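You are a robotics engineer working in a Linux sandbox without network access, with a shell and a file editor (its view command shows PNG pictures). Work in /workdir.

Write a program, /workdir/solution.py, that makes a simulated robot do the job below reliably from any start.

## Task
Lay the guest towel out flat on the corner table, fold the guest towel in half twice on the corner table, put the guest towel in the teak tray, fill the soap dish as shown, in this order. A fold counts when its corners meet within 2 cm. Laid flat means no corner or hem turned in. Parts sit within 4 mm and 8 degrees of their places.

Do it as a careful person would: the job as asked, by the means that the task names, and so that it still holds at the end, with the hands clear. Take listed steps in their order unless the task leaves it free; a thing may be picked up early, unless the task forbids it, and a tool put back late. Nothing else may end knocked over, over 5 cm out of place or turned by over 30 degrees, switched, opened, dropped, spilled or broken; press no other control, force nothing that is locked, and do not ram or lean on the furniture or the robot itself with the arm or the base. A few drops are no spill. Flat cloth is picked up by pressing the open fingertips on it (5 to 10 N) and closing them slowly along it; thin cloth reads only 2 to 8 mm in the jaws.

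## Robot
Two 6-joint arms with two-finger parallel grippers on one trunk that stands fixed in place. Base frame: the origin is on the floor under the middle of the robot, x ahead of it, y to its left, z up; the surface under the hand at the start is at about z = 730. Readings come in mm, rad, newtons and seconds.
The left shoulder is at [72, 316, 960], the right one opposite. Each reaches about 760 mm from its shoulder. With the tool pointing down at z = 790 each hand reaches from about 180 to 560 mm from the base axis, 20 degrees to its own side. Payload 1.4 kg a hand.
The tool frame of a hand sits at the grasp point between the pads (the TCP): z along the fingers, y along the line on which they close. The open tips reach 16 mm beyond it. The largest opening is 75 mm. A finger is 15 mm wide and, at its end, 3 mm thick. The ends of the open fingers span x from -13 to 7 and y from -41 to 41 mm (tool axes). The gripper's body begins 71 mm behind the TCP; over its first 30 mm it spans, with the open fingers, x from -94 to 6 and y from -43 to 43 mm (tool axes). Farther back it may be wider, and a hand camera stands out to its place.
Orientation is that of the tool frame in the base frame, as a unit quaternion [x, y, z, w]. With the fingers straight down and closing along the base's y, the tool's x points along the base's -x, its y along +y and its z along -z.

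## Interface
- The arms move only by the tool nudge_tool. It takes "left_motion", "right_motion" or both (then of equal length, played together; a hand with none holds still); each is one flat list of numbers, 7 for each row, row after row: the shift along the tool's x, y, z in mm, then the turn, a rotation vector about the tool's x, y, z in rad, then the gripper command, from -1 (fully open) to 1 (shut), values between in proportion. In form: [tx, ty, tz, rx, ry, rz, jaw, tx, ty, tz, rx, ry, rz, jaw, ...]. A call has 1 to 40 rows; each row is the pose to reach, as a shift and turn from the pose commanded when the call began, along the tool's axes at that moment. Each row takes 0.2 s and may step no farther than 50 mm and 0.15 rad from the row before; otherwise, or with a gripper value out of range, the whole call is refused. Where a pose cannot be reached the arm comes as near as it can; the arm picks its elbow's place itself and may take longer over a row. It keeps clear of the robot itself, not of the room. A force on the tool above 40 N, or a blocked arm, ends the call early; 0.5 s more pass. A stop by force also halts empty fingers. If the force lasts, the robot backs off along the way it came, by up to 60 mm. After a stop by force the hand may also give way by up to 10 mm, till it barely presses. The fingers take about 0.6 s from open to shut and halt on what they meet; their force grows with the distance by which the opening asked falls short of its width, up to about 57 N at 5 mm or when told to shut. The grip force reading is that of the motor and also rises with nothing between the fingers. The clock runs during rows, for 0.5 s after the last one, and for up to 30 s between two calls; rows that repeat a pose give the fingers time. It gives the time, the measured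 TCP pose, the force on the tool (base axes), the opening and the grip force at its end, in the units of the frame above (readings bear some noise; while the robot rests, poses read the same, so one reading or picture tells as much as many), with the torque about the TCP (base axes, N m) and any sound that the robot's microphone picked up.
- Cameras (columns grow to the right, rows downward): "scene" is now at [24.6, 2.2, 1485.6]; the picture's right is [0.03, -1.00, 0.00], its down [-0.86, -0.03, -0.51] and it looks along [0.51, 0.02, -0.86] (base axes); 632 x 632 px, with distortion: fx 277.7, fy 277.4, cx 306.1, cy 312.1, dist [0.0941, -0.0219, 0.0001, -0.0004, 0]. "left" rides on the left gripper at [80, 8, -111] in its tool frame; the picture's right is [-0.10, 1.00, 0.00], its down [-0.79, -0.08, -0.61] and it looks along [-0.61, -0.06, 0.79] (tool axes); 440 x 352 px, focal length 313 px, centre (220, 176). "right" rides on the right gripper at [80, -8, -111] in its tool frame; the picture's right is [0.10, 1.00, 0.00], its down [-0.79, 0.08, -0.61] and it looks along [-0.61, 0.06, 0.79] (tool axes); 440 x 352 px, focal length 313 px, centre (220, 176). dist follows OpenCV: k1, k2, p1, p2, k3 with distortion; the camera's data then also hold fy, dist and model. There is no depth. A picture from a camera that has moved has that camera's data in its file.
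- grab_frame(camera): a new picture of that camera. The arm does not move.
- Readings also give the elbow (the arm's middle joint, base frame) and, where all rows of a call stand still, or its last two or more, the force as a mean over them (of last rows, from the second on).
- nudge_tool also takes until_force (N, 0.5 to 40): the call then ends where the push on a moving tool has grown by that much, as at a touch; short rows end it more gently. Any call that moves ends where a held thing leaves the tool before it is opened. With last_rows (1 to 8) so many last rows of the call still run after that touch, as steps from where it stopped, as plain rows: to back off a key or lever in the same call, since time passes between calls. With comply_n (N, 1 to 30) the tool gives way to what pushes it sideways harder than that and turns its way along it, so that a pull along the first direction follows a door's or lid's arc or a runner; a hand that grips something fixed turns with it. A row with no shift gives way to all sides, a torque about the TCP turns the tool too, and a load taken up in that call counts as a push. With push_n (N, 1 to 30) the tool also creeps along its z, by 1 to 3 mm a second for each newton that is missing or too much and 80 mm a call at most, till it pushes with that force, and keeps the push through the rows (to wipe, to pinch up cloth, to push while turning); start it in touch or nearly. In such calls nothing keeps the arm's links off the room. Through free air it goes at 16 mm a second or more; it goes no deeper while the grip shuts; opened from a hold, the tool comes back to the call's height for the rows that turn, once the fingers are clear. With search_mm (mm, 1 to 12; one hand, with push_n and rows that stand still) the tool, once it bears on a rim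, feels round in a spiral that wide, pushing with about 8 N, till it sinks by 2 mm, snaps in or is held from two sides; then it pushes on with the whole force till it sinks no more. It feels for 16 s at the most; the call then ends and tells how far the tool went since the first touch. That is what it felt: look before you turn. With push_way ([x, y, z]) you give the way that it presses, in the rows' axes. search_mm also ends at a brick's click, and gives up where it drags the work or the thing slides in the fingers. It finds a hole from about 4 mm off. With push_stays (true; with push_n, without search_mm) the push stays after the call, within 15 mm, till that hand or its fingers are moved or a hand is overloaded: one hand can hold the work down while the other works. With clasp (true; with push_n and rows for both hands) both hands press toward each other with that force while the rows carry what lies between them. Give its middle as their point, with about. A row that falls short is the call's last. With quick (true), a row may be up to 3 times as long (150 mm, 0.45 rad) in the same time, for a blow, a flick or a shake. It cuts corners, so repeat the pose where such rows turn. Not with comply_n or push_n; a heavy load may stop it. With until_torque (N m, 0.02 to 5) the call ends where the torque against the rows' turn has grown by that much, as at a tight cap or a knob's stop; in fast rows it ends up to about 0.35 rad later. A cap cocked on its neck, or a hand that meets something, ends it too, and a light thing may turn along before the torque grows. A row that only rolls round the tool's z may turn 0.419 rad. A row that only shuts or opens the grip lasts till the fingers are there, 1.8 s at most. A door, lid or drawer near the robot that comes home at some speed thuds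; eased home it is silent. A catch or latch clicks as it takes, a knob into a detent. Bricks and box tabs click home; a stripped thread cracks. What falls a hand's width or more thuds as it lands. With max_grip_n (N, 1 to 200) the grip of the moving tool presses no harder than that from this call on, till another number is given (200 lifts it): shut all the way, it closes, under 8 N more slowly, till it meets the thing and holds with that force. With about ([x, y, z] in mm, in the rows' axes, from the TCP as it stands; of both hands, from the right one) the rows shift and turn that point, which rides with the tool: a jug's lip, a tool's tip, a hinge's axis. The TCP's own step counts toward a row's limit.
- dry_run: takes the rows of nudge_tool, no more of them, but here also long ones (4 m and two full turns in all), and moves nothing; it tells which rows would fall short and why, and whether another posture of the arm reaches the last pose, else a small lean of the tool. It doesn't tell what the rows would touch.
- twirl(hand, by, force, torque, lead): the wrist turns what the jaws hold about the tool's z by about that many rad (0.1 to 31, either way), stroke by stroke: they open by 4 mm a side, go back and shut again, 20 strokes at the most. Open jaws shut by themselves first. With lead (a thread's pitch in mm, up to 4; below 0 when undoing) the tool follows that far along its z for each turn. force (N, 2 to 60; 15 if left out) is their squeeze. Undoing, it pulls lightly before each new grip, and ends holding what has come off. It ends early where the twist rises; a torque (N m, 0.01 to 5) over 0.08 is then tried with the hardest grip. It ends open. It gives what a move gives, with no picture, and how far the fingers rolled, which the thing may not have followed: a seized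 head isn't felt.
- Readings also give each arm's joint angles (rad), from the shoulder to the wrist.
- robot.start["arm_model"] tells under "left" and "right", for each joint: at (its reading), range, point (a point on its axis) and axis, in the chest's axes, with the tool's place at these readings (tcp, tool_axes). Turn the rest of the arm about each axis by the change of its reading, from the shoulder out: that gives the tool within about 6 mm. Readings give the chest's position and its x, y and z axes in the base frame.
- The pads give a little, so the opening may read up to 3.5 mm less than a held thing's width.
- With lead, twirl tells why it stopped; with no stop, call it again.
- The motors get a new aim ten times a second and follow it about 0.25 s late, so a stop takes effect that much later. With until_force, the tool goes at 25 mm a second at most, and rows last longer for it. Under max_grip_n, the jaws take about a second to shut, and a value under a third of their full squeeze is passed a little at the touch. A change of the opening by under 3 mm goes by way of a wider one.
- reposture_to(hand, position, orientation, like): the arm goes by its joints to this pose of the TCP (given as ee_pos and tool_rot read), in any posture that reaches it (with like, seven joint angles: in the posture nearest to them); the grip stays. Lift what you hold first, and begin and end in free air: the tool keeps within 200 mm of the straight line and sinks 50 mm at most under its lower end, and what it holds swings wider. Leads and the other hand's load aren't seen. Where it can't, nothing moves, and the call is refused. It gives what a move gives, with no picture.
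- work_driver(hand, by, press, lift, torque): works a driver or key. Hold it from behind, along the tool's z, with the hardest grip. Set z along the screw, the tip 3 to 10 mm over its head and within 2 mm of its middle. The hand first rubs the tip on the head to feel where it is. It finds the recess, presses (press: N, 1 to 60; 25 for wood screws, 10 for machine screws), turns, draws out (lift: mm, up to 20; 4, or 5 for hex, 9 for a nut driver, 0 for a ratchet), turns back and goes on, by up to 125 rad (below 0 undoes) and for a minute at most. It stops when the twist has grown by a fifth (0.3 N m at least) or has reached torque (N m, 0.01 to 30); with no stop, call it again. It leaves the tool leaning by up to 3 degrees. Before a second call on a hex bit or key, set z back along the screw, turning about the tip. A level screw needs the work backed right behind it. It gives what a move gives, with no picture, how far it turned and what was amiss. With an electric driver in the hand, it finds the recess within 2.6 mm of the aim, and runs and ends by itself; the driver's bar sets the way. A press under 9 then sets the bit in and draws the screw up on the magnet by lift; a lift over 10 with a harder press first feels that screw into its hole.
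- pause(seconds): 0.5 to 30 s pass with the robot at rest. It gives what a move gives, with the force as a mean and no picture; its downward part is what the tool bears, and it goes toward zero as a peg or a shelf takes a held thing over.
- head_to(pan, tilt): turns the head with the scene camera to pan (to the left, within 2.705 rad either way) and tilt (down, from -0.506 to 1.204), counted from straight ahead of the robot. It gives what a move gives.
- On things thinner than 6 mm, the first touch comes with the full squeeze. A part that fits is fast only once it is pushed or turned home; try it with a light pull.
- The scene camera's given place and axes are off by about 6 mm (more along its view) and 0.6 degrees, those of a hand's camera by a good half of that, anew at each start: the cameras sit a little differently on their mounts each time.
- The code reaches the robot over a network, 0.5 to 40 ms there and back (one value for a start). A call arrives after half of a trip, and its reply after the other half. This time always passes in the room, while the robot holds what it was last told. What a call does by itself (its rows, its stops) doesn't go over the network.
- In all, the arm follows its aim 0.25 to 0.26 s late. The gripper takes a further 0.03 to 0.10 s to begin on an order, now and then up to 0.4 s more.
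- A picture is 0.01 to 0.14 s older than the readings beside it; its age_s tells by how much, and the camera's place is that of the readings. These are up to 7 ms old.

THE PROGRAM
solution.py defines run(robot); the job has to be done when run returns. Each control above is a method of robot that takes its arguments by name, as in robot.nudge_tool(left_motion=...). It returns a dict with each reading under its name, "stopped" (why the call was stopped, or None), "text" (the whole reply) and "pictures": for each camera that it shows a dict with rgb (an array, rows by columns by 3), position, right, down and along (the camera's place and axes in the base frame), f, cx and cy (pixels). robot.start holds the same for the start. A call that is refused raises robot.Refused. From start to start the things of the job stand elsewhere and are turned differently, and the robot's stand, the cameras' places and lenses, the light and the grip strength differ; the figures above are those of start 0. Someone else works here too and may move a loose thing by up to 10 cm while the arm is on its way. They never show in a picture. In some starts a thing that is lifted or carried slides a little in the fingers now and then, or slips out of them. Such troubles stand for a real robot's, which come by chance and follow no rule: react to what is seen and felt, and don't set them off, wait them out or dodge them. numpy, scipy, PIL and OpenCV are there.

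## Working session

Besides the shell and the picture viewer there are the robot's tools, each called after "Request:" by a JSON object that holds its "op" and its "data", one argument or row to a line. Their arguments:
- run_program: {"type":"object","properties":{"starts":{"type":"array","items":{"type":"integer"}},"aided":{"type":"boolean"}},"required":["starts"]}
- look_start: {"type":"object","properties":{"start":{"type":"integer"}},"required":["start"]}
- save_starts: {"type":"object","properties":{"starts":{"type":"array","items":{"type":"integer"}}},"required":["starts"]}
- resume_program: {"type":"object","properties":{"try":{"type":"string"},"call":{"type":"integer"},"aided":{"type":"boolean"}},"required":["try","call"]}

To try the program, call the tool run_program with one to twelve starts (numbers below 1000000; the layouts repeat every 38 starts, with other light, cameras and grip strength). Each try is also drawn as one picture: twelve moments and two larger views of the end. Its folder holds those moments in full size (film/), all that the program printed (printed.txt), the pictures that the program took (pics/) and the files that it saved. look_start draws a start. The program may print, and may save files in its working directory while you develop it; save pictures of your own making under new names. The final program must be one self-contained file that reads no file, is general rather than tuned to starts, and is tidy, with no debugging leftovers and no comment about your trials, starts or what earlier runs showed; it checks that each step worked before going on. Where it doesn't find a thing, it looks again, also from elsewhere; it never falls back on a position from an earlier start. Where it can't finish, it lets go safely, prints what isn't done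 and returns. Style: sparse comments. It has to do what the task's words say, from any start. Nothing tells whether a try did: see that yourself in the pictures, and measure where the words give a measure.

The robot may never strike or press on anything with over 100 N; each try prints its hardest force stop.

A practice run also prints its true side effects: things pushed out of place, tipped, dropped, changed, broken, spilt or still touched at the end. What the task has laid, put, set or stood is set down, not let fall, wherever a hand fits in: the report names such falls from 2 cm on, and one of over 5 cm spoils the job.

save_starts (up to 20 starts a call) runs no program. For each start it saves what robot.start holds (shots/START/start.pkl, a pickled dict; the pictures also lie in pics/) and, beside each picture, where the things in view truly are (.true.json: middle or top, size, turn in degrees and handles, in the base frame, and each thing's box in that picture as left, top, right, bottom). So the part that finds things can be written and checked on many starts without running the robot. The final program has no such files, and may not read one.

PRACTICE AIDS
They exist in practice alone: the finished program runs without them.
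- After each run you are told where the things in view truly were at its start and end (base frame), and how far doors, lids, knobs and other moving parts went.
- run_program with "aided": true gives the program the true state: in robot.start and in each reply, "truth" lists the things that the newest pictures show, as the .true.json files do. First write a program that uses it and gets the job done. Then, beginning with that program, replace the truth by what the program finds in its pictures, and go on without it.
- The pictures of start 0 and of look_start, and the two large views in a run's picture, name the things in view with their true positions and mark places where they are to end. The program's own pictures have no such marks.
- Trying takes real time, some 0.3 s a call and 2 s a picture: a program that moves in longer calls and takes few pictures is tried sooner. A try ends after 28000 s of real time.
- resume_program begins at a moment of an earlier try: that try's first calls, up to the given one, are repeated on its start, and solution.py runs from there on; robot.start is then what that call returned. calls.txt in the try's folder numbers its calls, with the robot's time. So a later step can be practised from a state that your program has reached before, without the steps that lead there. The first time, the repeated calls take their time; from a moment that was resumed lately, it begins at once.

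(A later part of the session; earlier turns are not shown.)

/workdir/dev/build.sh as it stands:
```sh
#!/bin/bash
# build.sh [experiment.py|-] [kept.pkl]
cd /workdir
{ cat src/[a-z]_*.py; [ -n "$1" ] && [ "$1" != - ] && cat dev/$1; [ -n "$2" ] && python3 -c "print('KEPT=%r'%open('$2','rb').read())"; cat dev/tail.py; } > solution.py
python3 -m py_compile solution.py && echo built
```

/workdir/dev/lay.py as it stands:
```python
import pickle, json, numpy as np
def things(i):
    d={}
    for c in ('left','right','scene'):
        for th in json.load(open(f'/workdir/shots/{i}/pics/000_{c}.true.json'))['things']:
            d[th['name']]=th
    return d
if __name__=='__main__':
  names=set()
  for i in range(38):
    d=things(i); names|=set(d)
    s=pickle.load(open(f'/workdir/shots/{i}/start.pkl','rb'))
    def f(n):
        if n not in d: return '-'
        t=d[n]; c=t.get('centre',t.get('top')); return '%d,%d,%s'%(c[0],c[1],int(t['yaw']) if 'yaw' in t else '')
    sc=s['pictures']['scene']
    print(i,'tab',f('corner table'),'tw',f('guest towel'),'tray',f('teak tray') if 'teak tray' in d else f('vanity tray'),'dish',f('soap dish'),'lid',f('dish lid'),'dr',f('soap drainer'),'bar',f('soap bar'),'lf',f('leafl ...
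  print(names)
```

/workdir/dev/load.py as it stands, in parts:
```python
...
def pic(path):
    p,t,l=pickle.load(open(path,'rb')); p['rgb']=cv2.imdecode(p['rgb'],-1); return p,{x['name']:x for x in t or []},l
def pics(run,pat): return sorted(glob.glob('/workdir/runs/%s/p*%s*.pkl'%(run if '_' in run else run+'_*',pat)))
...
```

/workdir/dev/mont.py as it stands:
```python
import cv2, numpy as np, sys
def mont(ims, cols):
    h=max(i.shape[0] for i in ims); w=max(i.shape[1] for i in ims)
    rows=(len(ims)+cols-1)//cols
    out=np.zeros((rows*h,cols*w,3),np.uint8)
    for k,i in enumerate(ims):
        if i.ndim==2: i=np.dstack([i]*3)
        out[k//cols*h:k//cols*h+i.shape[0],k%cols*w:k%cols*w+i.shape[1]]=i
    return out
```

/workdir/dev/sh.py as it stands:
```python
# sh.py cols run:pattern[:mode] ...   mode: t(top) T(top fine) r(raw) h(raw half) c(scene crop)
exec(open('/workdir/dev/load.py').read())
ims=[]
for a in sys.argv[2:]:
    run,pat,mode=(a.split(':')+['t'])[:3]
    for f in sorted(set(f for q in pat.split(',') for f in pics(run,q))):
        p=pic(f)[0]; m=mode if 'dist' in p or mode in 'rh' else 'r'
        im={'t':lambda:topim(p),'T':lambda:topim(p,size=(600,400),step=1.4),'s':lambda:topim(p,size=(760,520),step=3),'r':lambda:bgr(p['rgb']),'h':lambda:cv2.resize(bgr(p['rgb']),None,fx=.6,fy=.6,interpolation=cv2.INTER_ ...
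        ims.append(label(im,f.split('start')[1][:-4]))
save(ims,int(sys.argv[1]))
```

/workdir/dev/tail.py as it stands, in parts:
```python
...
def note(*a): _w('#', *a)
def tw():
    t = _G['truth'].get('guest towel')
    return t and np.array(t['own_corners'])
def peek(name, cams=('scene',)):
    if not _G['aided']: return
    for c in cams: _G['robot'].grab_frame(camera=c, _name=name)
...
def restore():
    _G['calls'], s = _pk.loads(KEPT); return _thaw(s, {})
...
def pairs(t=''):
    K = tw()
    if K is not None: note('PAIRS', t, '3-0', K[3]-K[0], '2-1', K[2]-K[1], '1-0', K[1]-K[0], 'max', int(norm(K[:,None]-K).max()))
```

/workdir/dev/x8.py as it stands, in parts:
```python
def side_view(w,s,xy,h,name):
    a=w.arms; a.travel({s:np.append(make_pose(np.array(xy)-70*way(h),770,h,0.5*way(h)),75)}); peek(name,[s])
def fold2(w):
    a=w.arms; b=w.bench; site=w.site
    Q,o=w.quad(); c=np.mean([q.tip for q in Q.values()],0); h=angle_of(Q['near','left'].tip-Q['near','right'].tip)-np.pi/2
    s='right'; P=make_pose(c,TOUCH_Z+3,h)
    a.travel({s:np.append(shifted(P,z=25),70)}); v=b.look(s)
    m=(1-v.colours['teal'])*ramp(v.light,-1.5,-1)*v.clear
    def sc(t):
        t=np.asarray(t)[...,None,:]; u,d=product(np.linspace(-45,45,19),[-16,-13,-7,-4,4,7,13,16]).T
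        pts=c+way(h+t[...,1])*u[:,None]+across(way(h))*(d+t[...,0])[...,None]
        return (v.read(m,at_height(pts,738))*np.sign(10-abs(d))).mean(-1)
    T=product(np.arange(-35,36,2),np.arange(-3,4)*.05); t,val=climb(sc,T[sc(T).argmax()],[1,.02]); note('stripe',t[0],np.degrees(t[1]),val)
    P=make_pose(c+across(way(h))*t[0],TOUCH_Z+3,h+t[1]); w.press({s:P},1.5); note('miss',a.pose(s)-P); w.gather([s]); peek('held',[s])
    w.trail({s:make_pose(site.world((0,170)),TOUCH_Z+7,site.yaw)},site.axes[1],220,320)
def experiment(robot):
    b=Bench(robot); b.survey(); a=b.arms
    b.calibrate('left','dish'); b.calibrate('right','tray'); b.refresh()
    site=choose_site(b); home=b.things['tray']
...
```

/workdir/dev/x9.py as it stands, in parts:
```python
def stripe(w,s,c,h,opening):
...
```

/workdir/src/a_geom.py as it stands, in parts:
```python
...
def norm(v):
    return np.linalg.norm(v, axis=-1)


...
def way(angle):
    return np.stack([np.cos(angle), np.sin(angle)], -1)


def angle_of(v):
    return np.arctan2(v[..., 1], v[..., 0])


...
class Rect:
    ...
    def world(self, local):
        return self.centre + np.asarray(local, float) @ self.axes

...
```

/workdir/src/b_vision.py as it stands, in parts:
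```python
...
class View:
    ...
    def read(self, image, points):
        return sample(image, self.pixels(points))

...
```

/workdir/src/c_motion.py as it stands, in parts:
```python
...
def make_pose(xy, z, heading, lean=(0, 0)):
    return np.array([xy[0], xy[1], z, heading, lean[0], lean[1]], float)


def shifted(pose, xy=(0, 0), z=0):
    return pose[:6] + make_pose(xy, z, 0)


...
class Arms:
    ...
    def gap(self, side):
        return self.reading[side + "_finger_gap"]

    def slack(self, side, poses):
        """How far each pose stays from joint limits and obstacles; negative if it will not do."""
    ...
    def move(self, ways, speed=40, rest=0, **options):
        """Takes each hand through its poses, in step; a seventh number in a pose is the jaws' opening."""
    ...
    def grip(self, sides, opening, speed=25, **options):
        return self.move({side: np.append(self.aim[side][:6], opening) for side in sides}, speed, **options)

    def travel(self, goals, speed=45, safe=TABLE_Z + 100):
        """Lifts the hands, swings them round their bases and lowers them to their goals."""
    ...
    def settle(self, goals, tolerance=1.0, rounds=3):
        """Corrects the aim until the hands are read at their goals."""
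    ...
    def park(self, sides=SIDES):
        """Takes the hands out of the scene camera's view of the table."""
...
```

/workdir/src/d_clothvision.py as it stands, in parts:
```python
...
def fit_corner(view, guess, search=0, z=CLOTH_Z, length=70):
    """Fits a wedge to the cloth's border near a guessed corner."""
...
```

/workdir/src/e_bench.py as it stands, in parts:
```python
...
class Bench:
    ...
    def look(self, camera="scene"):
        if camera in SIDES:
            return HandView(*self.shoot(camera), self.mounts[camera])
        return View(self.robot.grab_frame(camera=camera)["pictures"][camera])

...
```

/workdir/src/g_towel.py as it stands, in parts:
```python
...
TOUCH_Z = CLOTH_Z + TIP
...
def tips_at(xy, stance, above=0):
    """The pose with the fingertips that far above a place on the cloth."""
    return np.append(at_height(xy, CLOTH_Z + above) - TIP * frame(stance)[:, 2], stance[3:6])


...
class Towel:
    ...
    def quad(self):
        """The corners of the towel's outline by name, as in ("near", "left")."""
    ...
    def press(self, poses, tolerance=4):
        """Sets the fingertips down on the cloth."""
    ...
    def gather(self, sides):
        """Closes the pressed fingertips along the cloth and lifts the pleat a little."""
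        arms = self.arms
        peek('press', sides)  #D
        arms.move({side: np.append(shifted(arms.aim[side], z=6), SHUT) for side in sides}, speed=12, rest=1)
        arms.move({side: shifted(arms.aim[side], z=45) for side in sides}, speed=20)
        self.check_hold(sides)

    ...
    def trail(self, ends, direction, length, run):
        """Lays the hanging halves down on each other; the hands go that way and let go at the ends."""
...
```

```bash
cd /workdir && grep PAIRS runs/021_start17/log.txt; cat > dev/x10.py <<'E'
def pp(t):
    peek(t); K=tw(); pairs(t); print(t,'3-0',K[3]-K[0],'2-1',K[2]-K[1],'1-0',K[1]-K[0],'max',int(norm(K[:,None]-K).max()))
def experiment(robot):
    S=restore(); w=S['w']; a=w.arms; b=w.bench; site=w.site
    s='right'; OP=54
    Q,o=w.quad(); n,f=Q['near',s].tip,Q['far',s].tip; h=angle_of(f-n)-np.pi/2
    st=make_pose((0,0),0,h,-0.5*way(h)); mid=(n+f)/2
    a.travel({s:np.append(tips_at(mid-14*way(h),st,28),OP)}); v=b.look(s)
    c=fit_corner(v,Q['far',s],27,z=738); note(c.tip-f,c.fit); mid+=c.tip-f
    P=tips_at(mid-14*way(h),st,4); note('slack',a.slack(s,P))
    w.press({s:P},1.5); w.gather([s]); print(a.gap(s)); pp('held'); peek('held',[s])
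    u=-way(h); p0=mid
    a.move({s:[make_pose(p0+40*u,900,h,0*u),make_pose(p0-30*u,1010,h,-0.9*u)]},speed=20,rest=2); pp('up')
    K=tw(); end=K[K[:,2]<750].mean(0); d=(end[:2]-p0)@u; note('d',d)
    st=make_pose((0,0),0,h,-0.6*u)
    way_=[tips_at(p0+x*u,st,z) for x,z in ((d-170,220),(d-70,130),(d-14,50),(d-14,25))]
    note(a.slack(s,np.array(way_)))
    a.move({s:way_},speed=20,rest=2); pp('down'); peek('down',[s])
    a.grip([s],60,speed=12); peek('open',[s]); pp('open')
    a.move({s:[shifted(a.aim[s],25*u,10),shifted(a.aim[s],25*u,80)]},speed=15); peek('out',[s])
    a.park(); pp('q')
E
dev/build.sh x10.py runs/020_start17/keep_half.pkl
```

```text
# PAIRS held 3-0 [-7.  1.  6.] 2-1 [7. 2. 5.] 1-0 [  -1. -441.    0.] max 442
# PAIRS  3-0 [7. 8. 8.] 2-1 [ 16. -12.  20.] 1-0 [  5. -31.   0.] max 54
# PAIRS  3-0 [ 5. 21.  2.] 2-1 [19. 17.  7.] 1-0 [-18. -14.   3.] max 41
# PAIRS q 3-0 [ 5. 20.  2.] 2-1 [19. 17.  7.] 1-0 [-18. -14.   3.] max 41
built
```

Request:
{"op": "resume_program", "data": {
  "try": "020_start17",
  "call": 100,
  "aided": true
}}

```text
start 17: the program ran to its end; ended at 185 s after 8 calls; force stops 0; side effects: none; picture: runs/022_start17/film.png
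truly, at the start (base frame, mm): guest towel middle [376.0, 196.0, 753.0], its own corners [[378.0, 302.0, 733.0], [349.0, 139.0, 733.0], [409.0, 27.0, 733.0], [420.0, 320.0, 733.0]], 23% lying open; corner table top [495.0, 80.0, 730.0], turned -90.0 degrees; vanity tray top [439.0, -254.0, 736.0], turned -74.0 degrees; soap drainer middle [289.0, 532.0, 741.0], turned 136.0 degrees; soap bar middle [341.0, 408.0, 740.0], turned -4.0 degrees; dish lid middle [541.0, 511.0, 756.0], turned -94.0 degrees; soap dish middle [432.0, 470.0, 738.0], turned -90.0 degrees; teak tray middle [439.0, -254.0, 744.0], turned -74.0 degrees
truly, at the end (base frame, mm): guest towel middle [366.0, 23.0, 736.0], its own corners [[434.0, 267.0, 733.0], [439.0, -218.0, 733.0], [446.0, -218.0, 738.0], [427.0, 268.0, 739.0]], 50% lying open; corner table top [495.0, 80.0, 730.0], turned -90.0 degrees; soap drainer middle [289.0, 532.0, 741.0], turned 136.0 degrees; soap bar middle [341.0, 408.0, 740.0], turned -4.0 degrees; dish lid middle [541.0, 511.0, 756.0], turned -94.0 degrees; teak tray middle [439.0, -362.0, 744.0], turned -91.0 degrees
py", line 1079, in experiment
    w.press({s:P},1.5); w.gather([s]); print(a.gap(s)); pp('held'); peek('held',[s])
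                        ~~~~~~~~^^^^^
  File "solution.py", line 933, in gather
    self.check_hold(sides)
    ~~~~~~~~~~~~~~~^^^^^^^
  File "solution.py", line 950, in check_hold
    raise Trouble("the towel is not in the fingers")
<run_path>.Trouble: the towel is not in the fingers

calls 108 sim 184.8 real 18
```

```bash
cd /workdir && cut -c1-170 runs/022_start17/log.txt | tail -32; python3 dev/sh.py 5 022:_:c
```

```text
101 pic p001_s [[434,267,733],[439,-218,733],[446,-218,738],[427,268,739]] 0.5 746.0
102 t179  r n24 [ 376.3 -227.8  777. ] [-86  -2  28] F [-4  1  3] g 54.8
103 pic p002_r
# [-12.   12.2] 0.95
# slack [32.6]
104 t181  r n3 [ 363.3 -213.4  766.9] [-86  -3  29] F [ 1  0 -1] g 54.8
105 t182  r n4 [ 370.1 -206.9  759.7] [-87  -2  32] F [-3 -2 15] g 54.8
106 pic p003_r_press
107 t184  r n6 [ 370.3 -203.6  759.6] [-87  -2  33] F [ 1 -1  8] g 0.0
108 t185  r n3 [ 365.  -208.9  785.5] [-86  -3  29] F [ 2 -2 -2] g 0.0
Traceback (most recent call last):
  File "solution.py", line 1153, in run
    try: _main(_G['robot'])
         ~~~~~^^^^^^^^^^^^^
  File "solution.py", line 1079, in experiment
    w.press({s:P},1.5); w.gather([s]); print(a.gap(s)); pp('held'); peek('held',[s])
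                        ~~~~~~~~^^^^^
  File "solution.py", line 933, in gather
    self.check_hold(sides)
    ~~~~~~~~~~~~~~~^^^^^^^
  File "solution.py", line 950, in check_hold
    raise Trouble("the towel is not in the fingers")
<run_path>.Trouble: the towel is not in the fingers
```

View /workdir/v/s.png

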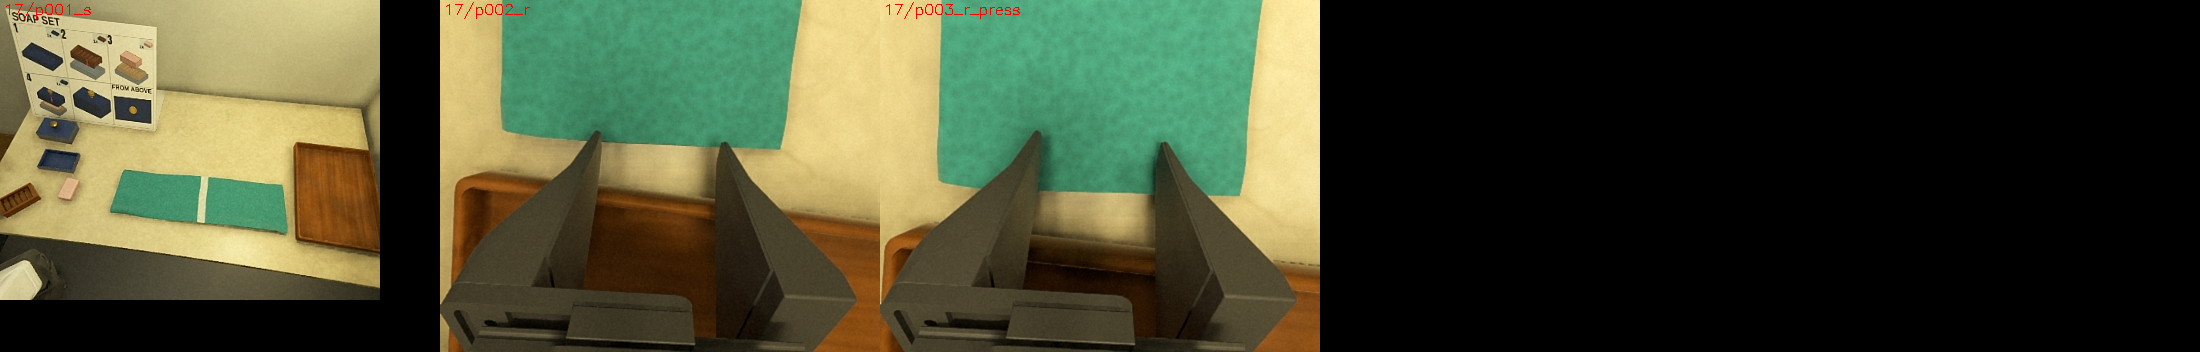

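```bash
cd /workdir && sed -i 's/OP=54/OP=66/; s/st,4); note/st,-3); note/; s/-0.5\*way(h)); mid/-0.4*way(h)); mid/' dev/x10.py && dev/build.sh x10.py runs/020_start17/keep_half.pkl
```

```text
built
```

Request:
{"op": "resume_program", "data": {
  "try": "020_start17",
  "call": 100,
  "aided": true
}}

```text
start 17: the program ran to its end; ended at 206 s after 23 calls; force stops 0; side effects: none; picture: runs/023_start17/film.png
truly, at the start (base frame, mm): guest towel middle [376.0, 196.0, 753.0], its own corners [[378.0, 302.0, 733.0], [349.0, 139.0, 733.0], [409.0, 27.0, 733.0], [420.0, 320.0, 733.0]], 23% lying open; corner table top [495.0, 80.0, 730.0], turned -90.0 degrees; vanity tray top [439.0, -254.0, 736.0], turned -74.0 degrees; soap drainer middle [289.0, 532.0, 741.0], turned 136.0 degrees; soap bar middle [341.0, 408.0, 740.0], turned -4.0 degrees; dish lid middle [541.0, 511.0, 756.0], turned -94.0 degrees; soap dish middle [432.0, 470.0, 738.0], turned -90.0 degrees; teak tray middle [439.0, -254.0, 744.0], turned -74.0 degrees
truly, at the end (base frame, mm): guest towel middle [363.0, -27.0, 745.0], its own corners [[445.0, 62.0, 733.0], [358.0, 12.0, 766.0], [388.0, 16.0, 762.0], [438.0, 63.0, 739.0]], 24% lying open; corner table top [495.0, 80.0, 730.0], turned -90.0 degrees; vanity tray top [439.0, -362.0, 736.0], turned -91.0 degrees; soap drainer middle [289.0, 532.0, 741.0], turned 136.0 degrees; soap bar middle [341.0, 408.0, 740.0], turned -4.0 degrees; dish lid middle [541.0, 511.0, 756.0], turned -94.0 degrees
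7.3
held 3-0 [-7.  1.  6.] 2-1 [5. 0. 4.] 1-0 [ -34. -490.    0.] max 491
up 3-0 [-7.  1.  6.] 2-1 [25. 10. 14.] 1-0 [ -56. -351.  249.] max 433
down 3-0 [-7.  0.  6.] 2-1 [19.  6. -2.] 1-0 [-82. -58.  22.] max 102
open 3-0 [-7.  1.  6.] 2-1 [ 17.   2. -10.] 1-0 [-80. -51.  29.] max 99
q 3-0 [-7.  1.  6.] 2-1 [30.  4. -4.] 1-0 [-87. -50.  33.] max 105
calls 123 sim 205.9 real 101
```

```bash
cd /workdir && cut -c1-170 runs/023_start17/log.txt | tail -32; python3 dev/sh.py 5 023:held,up,down,open,out,_q:c
```

```text
101 pic p001_s [[434,267,733],[439,-218,733],[446,-218,738],[427,268,739]] 0.5 746.0
102 t179  r n24 [ 376.4 -225.6  779. ] [-86  -2  23] F [-2  0  3] g 65.6
103 pic p002_r
# [-9.2 12. ] 0.96
# slack [36.3]
104 t180  r n3 [ 367.  -213.   763.5] [-86  -2  23] F [ 2  0 -1] g 65.6
105 t181  r n1 [ 366.2 -212.5  760.5] [-86  -2  23] F [1 0 1] g 65.6
106 t182  r n4 [ 369.4 -205.5  755.1] [-87  -2  27] F [-2 -2 16] g 65.6
107 pic p003_r_press
108 t185  r n7 [ 368.5 -200.8  754.7] [-87  -2  28] F [ 0 -2 10] g 7.3
109 t186  r n3 [ 363.8 -207.8  778.8] [-86  -3  24] F [-1  1 -1] g 7.3
110 pic p004_s_held [[434,267,733],[400,-223,733],[405,-223,737],[427,268,739]] 0.47 787.0
# PAIRS held 3-0 [-7.  1.  6.] 2-1 [5. 0. 4.] 1-0 [ -34. -490.    0.] max 491
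111 pic p005_r_held
112 t190  r n16 [ 366.8 -250.7 1007.1] [-86  13 -39] F [0 0 0] g 7.0
113 pic p006_s_up [[432,39,733],[376,-312,982],[401,-302,996],[425,40,739]] 0.33 1016.0
# PAIRS up 3-0 [-7.  1.  6.] 2-1 [25. 10. 14.] 1-0 [ -56. -351.  249.] max 433
# d 255.03
# [-25.3 -44.1 -52.  -52. ]
114 t195  r n23 [352.3  28.6 779.2] [-86 -35   9] F [-1 -2  3] g 6.8
115 pic p007_s_down [[434,44,733],[352,-14,755],[371,-8,753],[427,44,739]] 0.23 783.0
# PAIRS down 3-0 [-7.  0.  6.] 2-1 [19.  6. -2.] 1-0 [-82. -58.  22.] max 102
116 pic p008_r_down
117 t198  r n5 [347.3  30.2 785.5] [-86 -37   9] F [ 0 -1  4] g 60.2
118 pic p009_r_open
119 pic p010_s_open [[443,42,733],[363,-9,762],[380,-7,752],[436,43,739]] 0.23 796.0
# PAIRS open 3-0 [-7.  1.  6.] 2-1 [ 17.   2. -10.] 1-0 [-80. -51.  29.] max 99
120 t200  r n7 [350.   51.4 849.2] [-87 -35  17] F [2 1 0] g 60.5
121 pic p011_r_out
122 t206  r n26 [ 387.5 -299.3 1210.1] [ 0 85  0] F [0 2 0] g 60.5
123 pic p012_s_q [[445,62,733],[358,12,766],[388,16,762],[438,63,739]] 0.24 798.0
# PAIRS q 3-0 [-7.  1.  6.] 2-1 [30.  4. -4.] 1-0 [-87. -50.  33.] max 105
```

View /workdir/v/s.png

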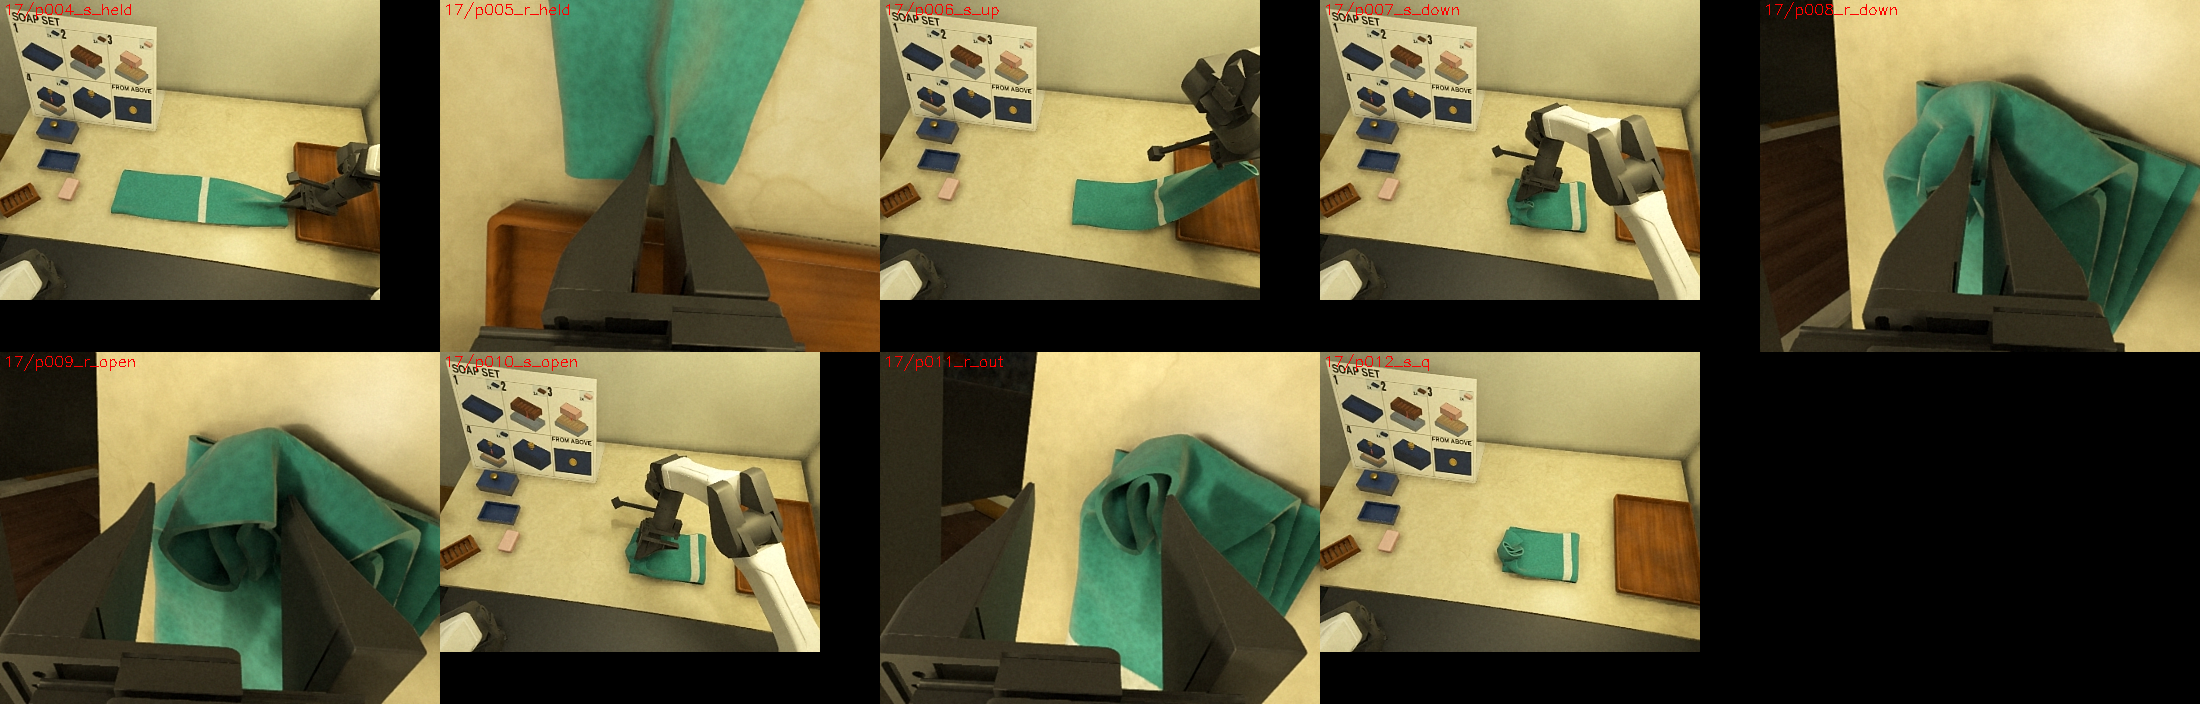

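```bash
cd /workdir && cat > dev/pairs.py <<'E'
exec(open('/workdir/dev/load.py').read())
for run in sys.argv[2:]:
    print(run)
    for f in pics(run,'_')[-int(sys.argv[1]):]:
        p,t,l=pic(f)
        if 'guest towel' in t:
            K=np.array(t['guest towel']['own_corners']); print(' ',f.split('/')[-1][:-4].ljust(15),'3-0',K[3]-K[0],'2-1',K[2]-K[1],'1-0',K[1]-K[0],t['guest towel']['top_z'],l and (l['right_ee_pos'],l['right_ft_force'][2],l['right_finger_gap']))
E
cd dev; python3 pairs.py 9 018_start2 020_start17 020_start13 021_start17; tail -12 x6.py
```

```text
018_start2
  p018_r          3-0 [ 24. -11.  -2.] 2-1 [ 0. -9.  6.] 1-0 [ -15. -488.   -2.] 754.0 ([363.9, -212.3, 776.1], 0.4, 69.7)
  p019_r_press    3-0 [ 24. -11.  -2.] 2-1 [ 0. -9.  6.] 1-0 [ -15. -488.   -2.] 754.0 ([360.8, -221.1, 750.7], 12.9, 69.7)
  p020_r_e        3-0 [34.  0. 27.] 2-1 [ 13. -24.   7.] 1-0 [  6. -10.  29.] 1010.0 ([377.0, -363.5, 1004.8], -1.5, 8.5)
  p021_s_e        3-0 [34. -1. 27.] 2-1 [ 13. -23.   7.] 1-0 [  6. -11.  29.] 1010.0 ([377.0, -363.5, 1004.8], -1.5, 8.5)
  p022_r_f        3-0 [34. 30.  0.] 2-1 [16.  3.  3.] 1-0 [6. 1. 5.] 771.0 ([386.9, -72.8, 762.0], 4.3, 8.5)
  p023_s_f        3-0 [34. 30.  0.] 2-1 [16.  3.  3.] 1-0 [6. 1. 5.] 771.0 ([386.9, -72.8, 762.0], 4.3, 8.5)
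  p024_r_g        3-0 [34. 30.  0.] 2-1 [16.  2.  3.] 1-0 [5. 2. 4.] 771.0 ([390.1, -36.7, 827.2], -0.9, 69.5)
  p025_r_h        3-0 [34. 30.  0.] 2-1 [16.  2.  3.] 1-0 [5. 2. 4.] 771.0 ([379.5, -255.9, 829.1], 0.2, 69.5)
  p026_s_i        3-0 [34. 30.  0.] 2-1 [16.  2.  3.] 1-0 [5. 2. 4.] 771.0 ([339.8, -476.9, 1208.8], 0.1, 69.5)
020_start17
  p036_s_half     3-0 [-7.  1.  6.] 2-1 [7. 0. 5.] 1-0 [   5. -485.    0.] 746.0 ([388.6, -301.5, 1207.9], 2.2, 59.7)
  p037_s          3-0 [-7.  1.  6.] 2-1 [7. 0. 5.] 1-0 [   5. -485.    0.] 746.0 ([388.6, -301.5, 1207.9], 2.2, 59.7)
  p038_r          3-0 [-7.  1.  6.] 2-1 [7. 0. 5.] 1-0 [   5. -485.    0.] 746.0 ([370.7, 22.5, 779.4], 0.8, 69.7)
  p039_r_press    3-0 [-7.  1.  6.] 2-1 [7. 0. 5.] 1-0 [   5. -485.    0.] 746.0 ([370.1, 16.1, 753.9], 6.6, 69.7)
  p040_r_held     3-0 [-7.  1.  6.] 2-1 [6. 4. 4.] 1-0 [   4. -437.    0.] 791.0 ([366.6, 13.7, 781.3], -1.3, 9.5)
  p041_s_up       3-0 [-3.  6.  8.] 2-1 [ 15. -37.  29.] 1-0 [-3. -7. -1.] 1013.0 ([387.5, -121.3, 1000.4], 0.4, 9.2)
  p042_s_down     3-0 [ 8. 31.  0.] 2-1 [25. 25.  2.] 1-0 [-3. -6.  3.] 789.0 ([387.0, 198.5, 769.2], 2.5, 9.5)
  p043_s_quarter  3-0 [ 8. 31.  0.] 2-1 [25. 25.  1.] 1-0 [-3. -6.  3.] 760.0 ([390.9, -299.6, 1210.4], 0.5, 60.5)
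  p044_r_end      3-0 [ 8. 31.  0.] 2-1 [25. 25.  1.] 1-0 [-3. -6.  3.] 760.0 ([427.9, -77.6, 771.7], 1.1, 74.5)
020_start13
  p036_s_half     3-0 [-9. -7.  9.] 2-1 [-28.  -9.   5.] 1-0 [   2. -486.    0.] 747.0 ([390.0, -312.6, 1209.6], 1.6, 60.5)
  p037_s          3-0 [-9. -7.  9.] 2-1 [-28.  -9.   5.] 1-0 [   2. -486.    0.] 747.0 ([390.0, -312.6, 1209.6], 1.6, 60.5)
  p038_r          3-0 [-9. -7.  9.] 2-1 [-28.  -9.   5.] 1-0 [   2. -486.    0.] 747.0 ([346.3, -53.7, 779.0], 0.7, 69.5)
  p039_r_press    3-0 [-9. -7.  9.] 2-1 [-28.  -9.   5.] 1-0 [   2. -486.    0.] 747.0 ([345.4, -63.3, 751.4], 7.2, 69.5)
  p040_r_held     3-0 [-10. -11.   9.] 2-1 [-29.  -6.   4.] 1-0 [   3. -451.    0.] 793.0 ([341.4, -64.9, 783.2], -1.5, 9.4)
  p041_s_up       3-0 [-2. 17. 27.] 2-1 [-5. -9. 12.] 1-0 [  4. -15.  30.] 1012.0 ([368.4, -197.9, 1002.5], 0.4, 9.4)
  p042_s_down     3-0 [10. 41.  0.] 2-1 [-6.  4.  8.] 1-0 [10. 25.  8.] 777.0 ([369.4, 119.0, 767.0], 2.6, 9.4)
  p043_s_quarter  3-0 [10. 42.  0.] 2-1 [-6.  4.  9.] 1-0 [10. 25.  8.] 763.0 ([392.2, -312.9, 1210.3], 3.2, 59.4)
  p044_r_end      3-0 [10. 42.  0.] 2-1 [-6.  4.  9.] 1-0 [10. 25.  8.] 763.0 ([414.8, -181.8, 771.4], 1.4, 73.4)
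021_start17
  p001_s          3-0 [-7.  1.  6.] 2-1 [7. 0. 5.] 1-0 [   5. -485.    0.] 746.0 None
  p002_r          3-0 [-7.  1.  6.] 2-1 [7. 0. 5.] 1-0 [   5. -485.    0.] 746.0 ([370.0, 23.3, 780.7], 2.0, 56.7)
  p003_r_press    3-0 [-7.  1.  6.] 2-1 [7. 0. 5.] 1-0 [   5. -485.    0.] 746.0 ([417.5, 17.3, 754.4], 5.9, 56.7)
  p004_s_held     3-0 [-7.  1.  6.] 2-1 [7. 2. 5.] 1-0 [  -1. -441.    0.] 780.0 ([413.7, 15.9, 782.6], -0.6, 9.5)
  p005_s_up       3-0 [7. 8. 8.] 2-1 [ 16. -12.  20.] 1-0 [  5. -31.   0.] 1002.0 ([413.7, -123.1, 1000.2], -1.6, 9.5)
  p006_s_down     3-0 [ 5. 21.  2.] 2-1 [19. 17.  7.] 1-0 [-18. -14.   3.] 767.0 ([416.4, 199.4, 766.5], 2.2, 9.5)
  p007_s_q        3-0 [ 5. 20.  2.] 2-1 [19. 17.  7.] 1-0 [-18. -14.   3.] 767.0 ([389.8, -301.6, 1207.2], -0.6, 60.2)
    s='right'; P=make_pose(c+[5,8],TOUCH_Z+3,h)
    a.travel({s:np.append(shifted(P,z=25),70)}); v=b.look(s)
    g=Grid(Rect(P,h,(110,120)),1.); m=1-v.chart(v.colours['teal'],g,736); m*=v.chart(v.light,g,736)>-1.2
    prof=ndimage.uniform_filter1d(m.mean(1),20); off=prof.argmax()-60; note('stripe',off,prof.max())
    P=shifted(P,across(way(h))*off); nip(w,{s:P},70)
    H=make_pose(site.world((0,-150)),TOUCH_Z+5,site.yaw)
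    a.move({s:[shifted(P,z=250),shifted(H,z=250)]},speed=20,rest=2); peek('e',[s,'scene']); mism()
    trail(w,{s:H},site.axes[1],215); peek('f',[s,'scene'])
    a.move({s:np.append(shifted(a.aim[s],site.axes[1]*15,5),70)},speed=14,rest=1)
    a.move({s:shifted(a.aim[s],site.axes[1]*20,70)},speed=20); peek('g',[s])
    a.move({s:shifted(a.aim[s],-site.axes[1]*220)},rest=1); peek('h',[s])
    a.park(); peek('i'); mism(); keep('quarter',w=w,home=S['home'])
```

```bash
cd /workdir && for r in 013 014 015 016 017; do echo "== $r"; sed -n '/^def experiment/,/^# =====/p' runs/${r}_start2/solution.py | cut -c1-210 | head -24; grep pic runs/${r}_start2/log.txt | tail -1; done
```

```text
== 013
def experiment(robot):
    S=restore(); w=S['w']; a=w.arms; b=w.bench
    T=[{},dict(roll=5),dict(roll=-5),dict(roll=9),dict(roll=-9),dict(op=30),dict(op=22),dict(dep=8),dict(dep=30),dict(lean=.55),dict(n=2),dict(mg=10)]
    for k,t in enumerate(T):
        op=t.get('op',46); P={}
        for s,y in (('left',-70),('right',-370)):
            xy=np.array([330+60*(k%3),y]); h=bearing(s,xy)+(0.8*(k//3%2) if 'lean' not in t else 0)
            if 'lean' in t: xy[0]=470
            P[s]=make_pose(xy,TOUCH_Z,h,way(h)*t.get('lean',0)+across(way(h))*np.radians(t.get('roll',0)))
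        a.travel({s:np.append(shifted(P[s],z=25),op) for s in P},safe=790)
        a.move({s:shifted(P[s],z=-t.get('dep',17)) for s in P},speed=15,rest=1)
        z=[a.pose(s)[2] for s in P]; F=[a.reading[s+'_ft_force'][2] for s in P]
        n=t.get('n',6)
        a.move({s:[np.append(shifted(a.aim[s],z=1.5*(i%2)),op*(1-(i+1)/n)) for i in range(n)] for s in P},speed=48,rest=1,max_grip_n=t.get('mg',200))
        g=[a.gap(s) for s in P]
        a.move({s:shifted(P[s],z=30) for s in P},speed=20)
        note(t,'z',np.array(z),'F',F,'shut',g,'lift',[a.gap(s) for s in P],[a.reading[s+'_finger_force'] for s in P],_G['t'])
        peek('t%d'%k,('left',))
        a.move({s:[shifted(P[s],z=0),np.append(shifted(P[s],z=-8),op+10)] for s in P},speed=15)
KEPT=b'\x80\x04\x95\xbe$\x00\x00\x00\x00\x00\x00K8}\x94(\x8c\x01w\x94(\x8c\x05__obj\x94\x8c\x05Towel\x94\x8a\x06\xf0\xd7\xfe\xa9\xfa\x7f}\x94(\x8c\x05bench\x94(h\x02\x8c\x05Bench\x94\x8a\x06\xe0\xc6\xfe\xa9\xfa


# ================================================================ development only
127 pic p012_l_t11
== 014
def experiment(robot):
    S=restore(); w=S['w']; a=w.arms; b=w.bench
    Q=quad(w); H={'left':-1.57,'right':0.}
    st={s:a.stance(s,at_height(pinch_point(Q['near',s],H[s]),PRESS_Z),H[s])[0] for s in SIDES}
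    w.pinch({s:Q['near',s] for s in SIDES},st)
    W={}
    for s in SIDES:
        p0=a.aim[s][:2]; p1=pinch_point(Q['far',s],H[s])-[23*(s=='left'),0]
        W[s]=[make_pose(p0+(p1-p0)*t,TOUCH_Z+h,H[s]) for t,h in ((.15,60),(.45,100),(.8,60),(1,8))]
    a.move(W,speed=20,rest=1); peek('a',('scene','left','right'))
    w.release(SIDES); peek('b',('scene','left','right'))
KEPT=b'\x80\x04\x95\xbe$\x00\x00\x00\x00\x00\x00K8}\x94(\x8c\x01w\x94(\x8c\x05__obj\x94\x8c\x05Towel\x94\x8a\x06\xf0\xd7\xfe\xa9\xfa\x7f}\x94(\x8c\x05bench\x94(h\x02\x8c\x05Bench\x94\x8a\x06\xe0\xc6\xfe\xa9\xfa


# ================================================================ development only
74 pic p011_r_b
== 015
def experiment(robot):
    S=restore(); w=S['w']; a=w.arms; b=w.bench
    Q=quad(w); H={'left':-0.8,'right':0.8}
    st={s:a.stance(s,at_height(pinch_point(Q['near',s],H[s]),PRESS_Z),H[s])[0] for s in SIDES}
    w.pinch({s:Q['near',s] for s in SIDES},st)
    span=norm(a.pose('left')[:2]-a.pose('right')[:2]); note('span',span)
    o=3*np.pi/4
    w.carry([(-100,850),(-80,1000),(-110,1050)],span-35,o,rest=3); peek('a')
    w.carry([(-110,1020),(-70,960),(10,880),(50,865)],span-35,o,speed=20); peek('b',('scene','left','right'))
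    w.carry([(20,850),(-50,785)],span-35,o,speed=15); peek('c',('scene','left','right'))
    K=tw(); W={}
    for s,(i,j) in (('left',(0,3)),('right',(1,2))):
        W[s]=shifted(a.aim[s],(K[j]-K[i])[:2]); W[s][2]=TOUCH_Z+6
    a.move(W,speed=12,rest=1); peek('d',('scene','left','right'))
    w.release(SIDES); peek('e',('left','right')); a.park(); peek('e'); keep('half',w=w)
KEPT=b'\x80\x04\x95\xbe$\x00\x00\x00\x00\x00\x00K8}\x94(\x8c\x01w\x94(\x8c\x05__obj\x94\x8c\x05Towel\x94\x8a\x06\xf0\xd7\xfe\xa9\xfa\x7f}\x94(\x8c\x05bench\x94(h\x02\x8c\x05Bench\x94\x8a\x06\xe0\xc6\xfe\xa9\xfa


# ================================================================ development only
85 pic p018_s_e [[345,30,759],[293,-448,746],[289,-450,733],[349,39,733]] 0.52 759.0
== 016
def experiment(robot):
    S=restore(); w=S['w']; a=w.arms; b=w.bench
    w.fold_lengthwise(); peek('e'); keep('half',w=w)
    Q,o=w.quad(); c=np.mean([q.tip for q in Q.values()],0); h=angle_of(Q['near','left'].tip-Q['near','right'].tip)-np.pi/2
    s='right'; P=make_pose(c+[5,12],TOUCH_Z+6,h)
    a.travel({s:np.append(shifted(P,z=25),70)}); a.move({s:shifted(P,z=-20)},speed=15,rest=1); peek('f',[s])
    a.move({s:np.append(shifted(P,z=-14),0)},speed=14,rest=1); peek('g',[s])
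    a.move({s:shifted(P,z=100)},speed=20); peek('h',[s,'scene'])
    a.move({s:shifted(P,z=290)},speed=20,rest=2); peek('i',[s,'scene'])
KEPT=b'\x80\x04\x95\xbe$\x00\x00\x00\x00\x00\x00K8}\x94(\x8c\x01w\x94(\x8c\x05__obj\x94\x8c\x05Towel\x94\x8a\x06\xf0\xd7\xfe\xa9\xfa\x7f}\x94(\x8c\x05bench\x94(h\x02\x8c\x05Bench\x94\x8a\x06\xe0\xc6\xfe\xa9\xfa


# ================================================================ development only
63 pic p005_r_press
== 017
def experiment(robot):
    S=restore(); w=S['w']; a=w.arms; b=w.bench
    w.fold_lengthwise(); peek('e'); keep('half',w=w)
    Q,o=w.quad(); c=np.mean([q.tip for q in Q.values()],0); h=angle_of(Q['near','left'].tip-Q['near','right'].tip)-np.pi/2
    s='right'; P=make_pose(c+[5,12],TOUCH_Z+6,h)
    a.travel({s:np.append(shifted(P,z=25),70)}); a.move({s:shifted(P,z=-20)},speed=15,rest=1); peek('f',[s])
    a.move({s:np.append(shifted(P,z=-14),0)},speed=14,rest=1); peek('g',[s])
    a.move({s:shifted(P,z=100)},speed=20); peek('h',[s,'scene'])
    a.move({s:shifted(P,z=290)},speed=20,rest=2); peek('i',[s,'scene'])
KEPT=b'\x80\x04\x95\xbe$\x00\x00\x00\x00\x00\x00K8}\x94(\x8c\x01w\x94(\x8c\x05__obj\x94\x8c\x05Towel\x94\x8a\x06\xf0\xd7\xfe\xa9\xfa\x7f}\x94(\x8c\x05bench\x94(h\x02\x8c\x05Bench\x94\x8a\x06\xe0\xc6\xfe\xa9\xfa


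# ================================================================ development only
98 pic p020_s_i [[436,-177,795],[361,-226,826],[386,-192,780],[367,-180,768]] 0.09 1055.0
```

```bash
cd /workdir && python3 - <<'E'
s=open('dev/x9.py').read()
s=s[:s.index('def experiment')]+'''
def side_view(w,s,xy,h,name):
    a=w.arms; a.travel({s:np.append(make_pose(np.array(xy)-70*way(h),770,h,0.5*way(h)),75)}); peek(name,[s])
def experiment(robot):
    S=restore(); w=S['w']; a=w.arms; b=w.bench; site=w.site
    OFF,OP=52,75
    Q,o=w.quad(); c=np.mean([q.tip for q in Q.values()],0); h=angle_of(Q['near','left'].tip-Q['near','right'].tip)-np.pi/2
    s='right'; c,_=stripe(w,s,c,h,OP)
    P=make_pose(c+OFF*way(h),TOUCH_Z-4,h); w.press({s:P},1.5); w.gather([s]); print(a.gap(s)); pp('held')
    w.trail({s:make_pose(site.world((OFF*.6,120)),TOUCH_Z+3,site.yaw)},site.axes[1],220,320); a.park(); pp('q')
    K=tw(); p=K[:2].mean(0)[:2]; y0=K[:,1].min()-15; y1=K[2:,1].mean()
    x=p[0]-18
    a.travel({s:np.append(make_pose((x,y0),TOUCH_Z+20,0),0)}); peek('a',[s])
    G=make_pose((x,y0),TOUCH_Z,0); a.move({s:G}); a.settle({s:G}); a.move({s:shifted(a.aim[s],z=-5)})
    for k in range(3):
        a.move({s:shifted(a.aim[s],(0,y1-y0 if k==0 else 7))},speed=5,rest=2); pp('push%d'%k); peek('push',[s])
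    a.move({s:[shifted(a.aim[s],(0,-30)),shifted(a.aim[s],(0,-30),40)]},speed=8,rest=2); pp('back'); peek('back',[s])
'''
open('dev/x9.py','w').write(s)
E
dev/build.sh x9.py runs/020_start17/keep_half.pkl
```

```text
built
```

Request:
{"op": "resume_program", "data": {
  "try": "020_start17",
  "call": 100,
  "aided": true
}}

```text
start 17: the program ran to its end; ended at 219 s after 34 calls; force stops 0; side effects: guest towel is still touched; picture: runs/024_start17/film.png
truly, at the start (base frame, mm): guest towel middle [376.0, 196.0, 753.0], its own corners [[378.0, 302.0, 733.0], [349.0, 139.0, 733.0], [409.0, 27.0, 733.0], [420.0, 320.0, 733.0]], 23% lying open; corner table top [495.0, 80.0, 730.0], turned -90.0 degrees; vanity tray top [439.0, -254.0, 736.0], turned -74.0 degrees; soap drainer middle [289.0, 532.0, 741.0], turned 136.0 degrees; soap bar middle [341.0, 408.0, 740.0], turned -4.0 degrees; dish lid middle [541.0, 511.0, 756.0], turned -94.0 degrees; soap dish middle [432.0, 470.0, 738.0], turned -90.0 degrees; teak tray middle [439.0, -254.0, 744.0], turned -74.0 degrees
truly, at the end (base frame, mm): guest towel middle [397.0, 63.0, 743.0], its own corners [[482.0, -34.0, 733.0], [496.0, -29.0, 739.0], [500.0, -33.0, 755.0], [483.0, -13.0, 733.0]], 26% lying open; corner table top [495.0, 80.0, 730.0], turned -90.0 degrees; soap drainer middle [289.0, 532.0, 741.0], turned 136.0 degrees; soap bar middle [341.0, 408.0, 740.0], turned -4.0 degrees; dish lid middle [541.0, 511.0, 756.0], turned -94.0 degrees; teak tray middle [439.0, -362.0, 744.0], turned -91.0 degrees
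10.3
held 3-0 [-7.  2.  6.] 2-1 [8. 2. 5.] 1-0 [  -1. -406.    0.] max 408
q 3-0 [ 0. 25.  0.] 2-1 [ 7. -3.  9.] 1-0 [18. 12.  0.] max 31
push0 3-0 [ 1. 18.  1.] 2-1 [ 8. -3. 19.] 1-0 [17.  7.  3.] max 34
push1 3-0 [ 0. 16.  6.] 2-1 [ 7. -5. 17.] 1-0 [18.  7.  6.] max 34
push2 3-0 [ 1. 12.  2.] 2-1 [ 7. -6. 13.] 1-0 [19.  4.  9.] max 34
back 3-0 [ 1. 21.  0.] 2-1 [ 4. -4. 16.] 1-0 [14.  5.  6.] max 34
calls 134 sim 219.4 real 157
```

```bash
cd /workdir && python3 dev/sh.py 4 024:_s_up,_s_q,_r_a,r_push,r_back:c
```

```text
(no output)
```

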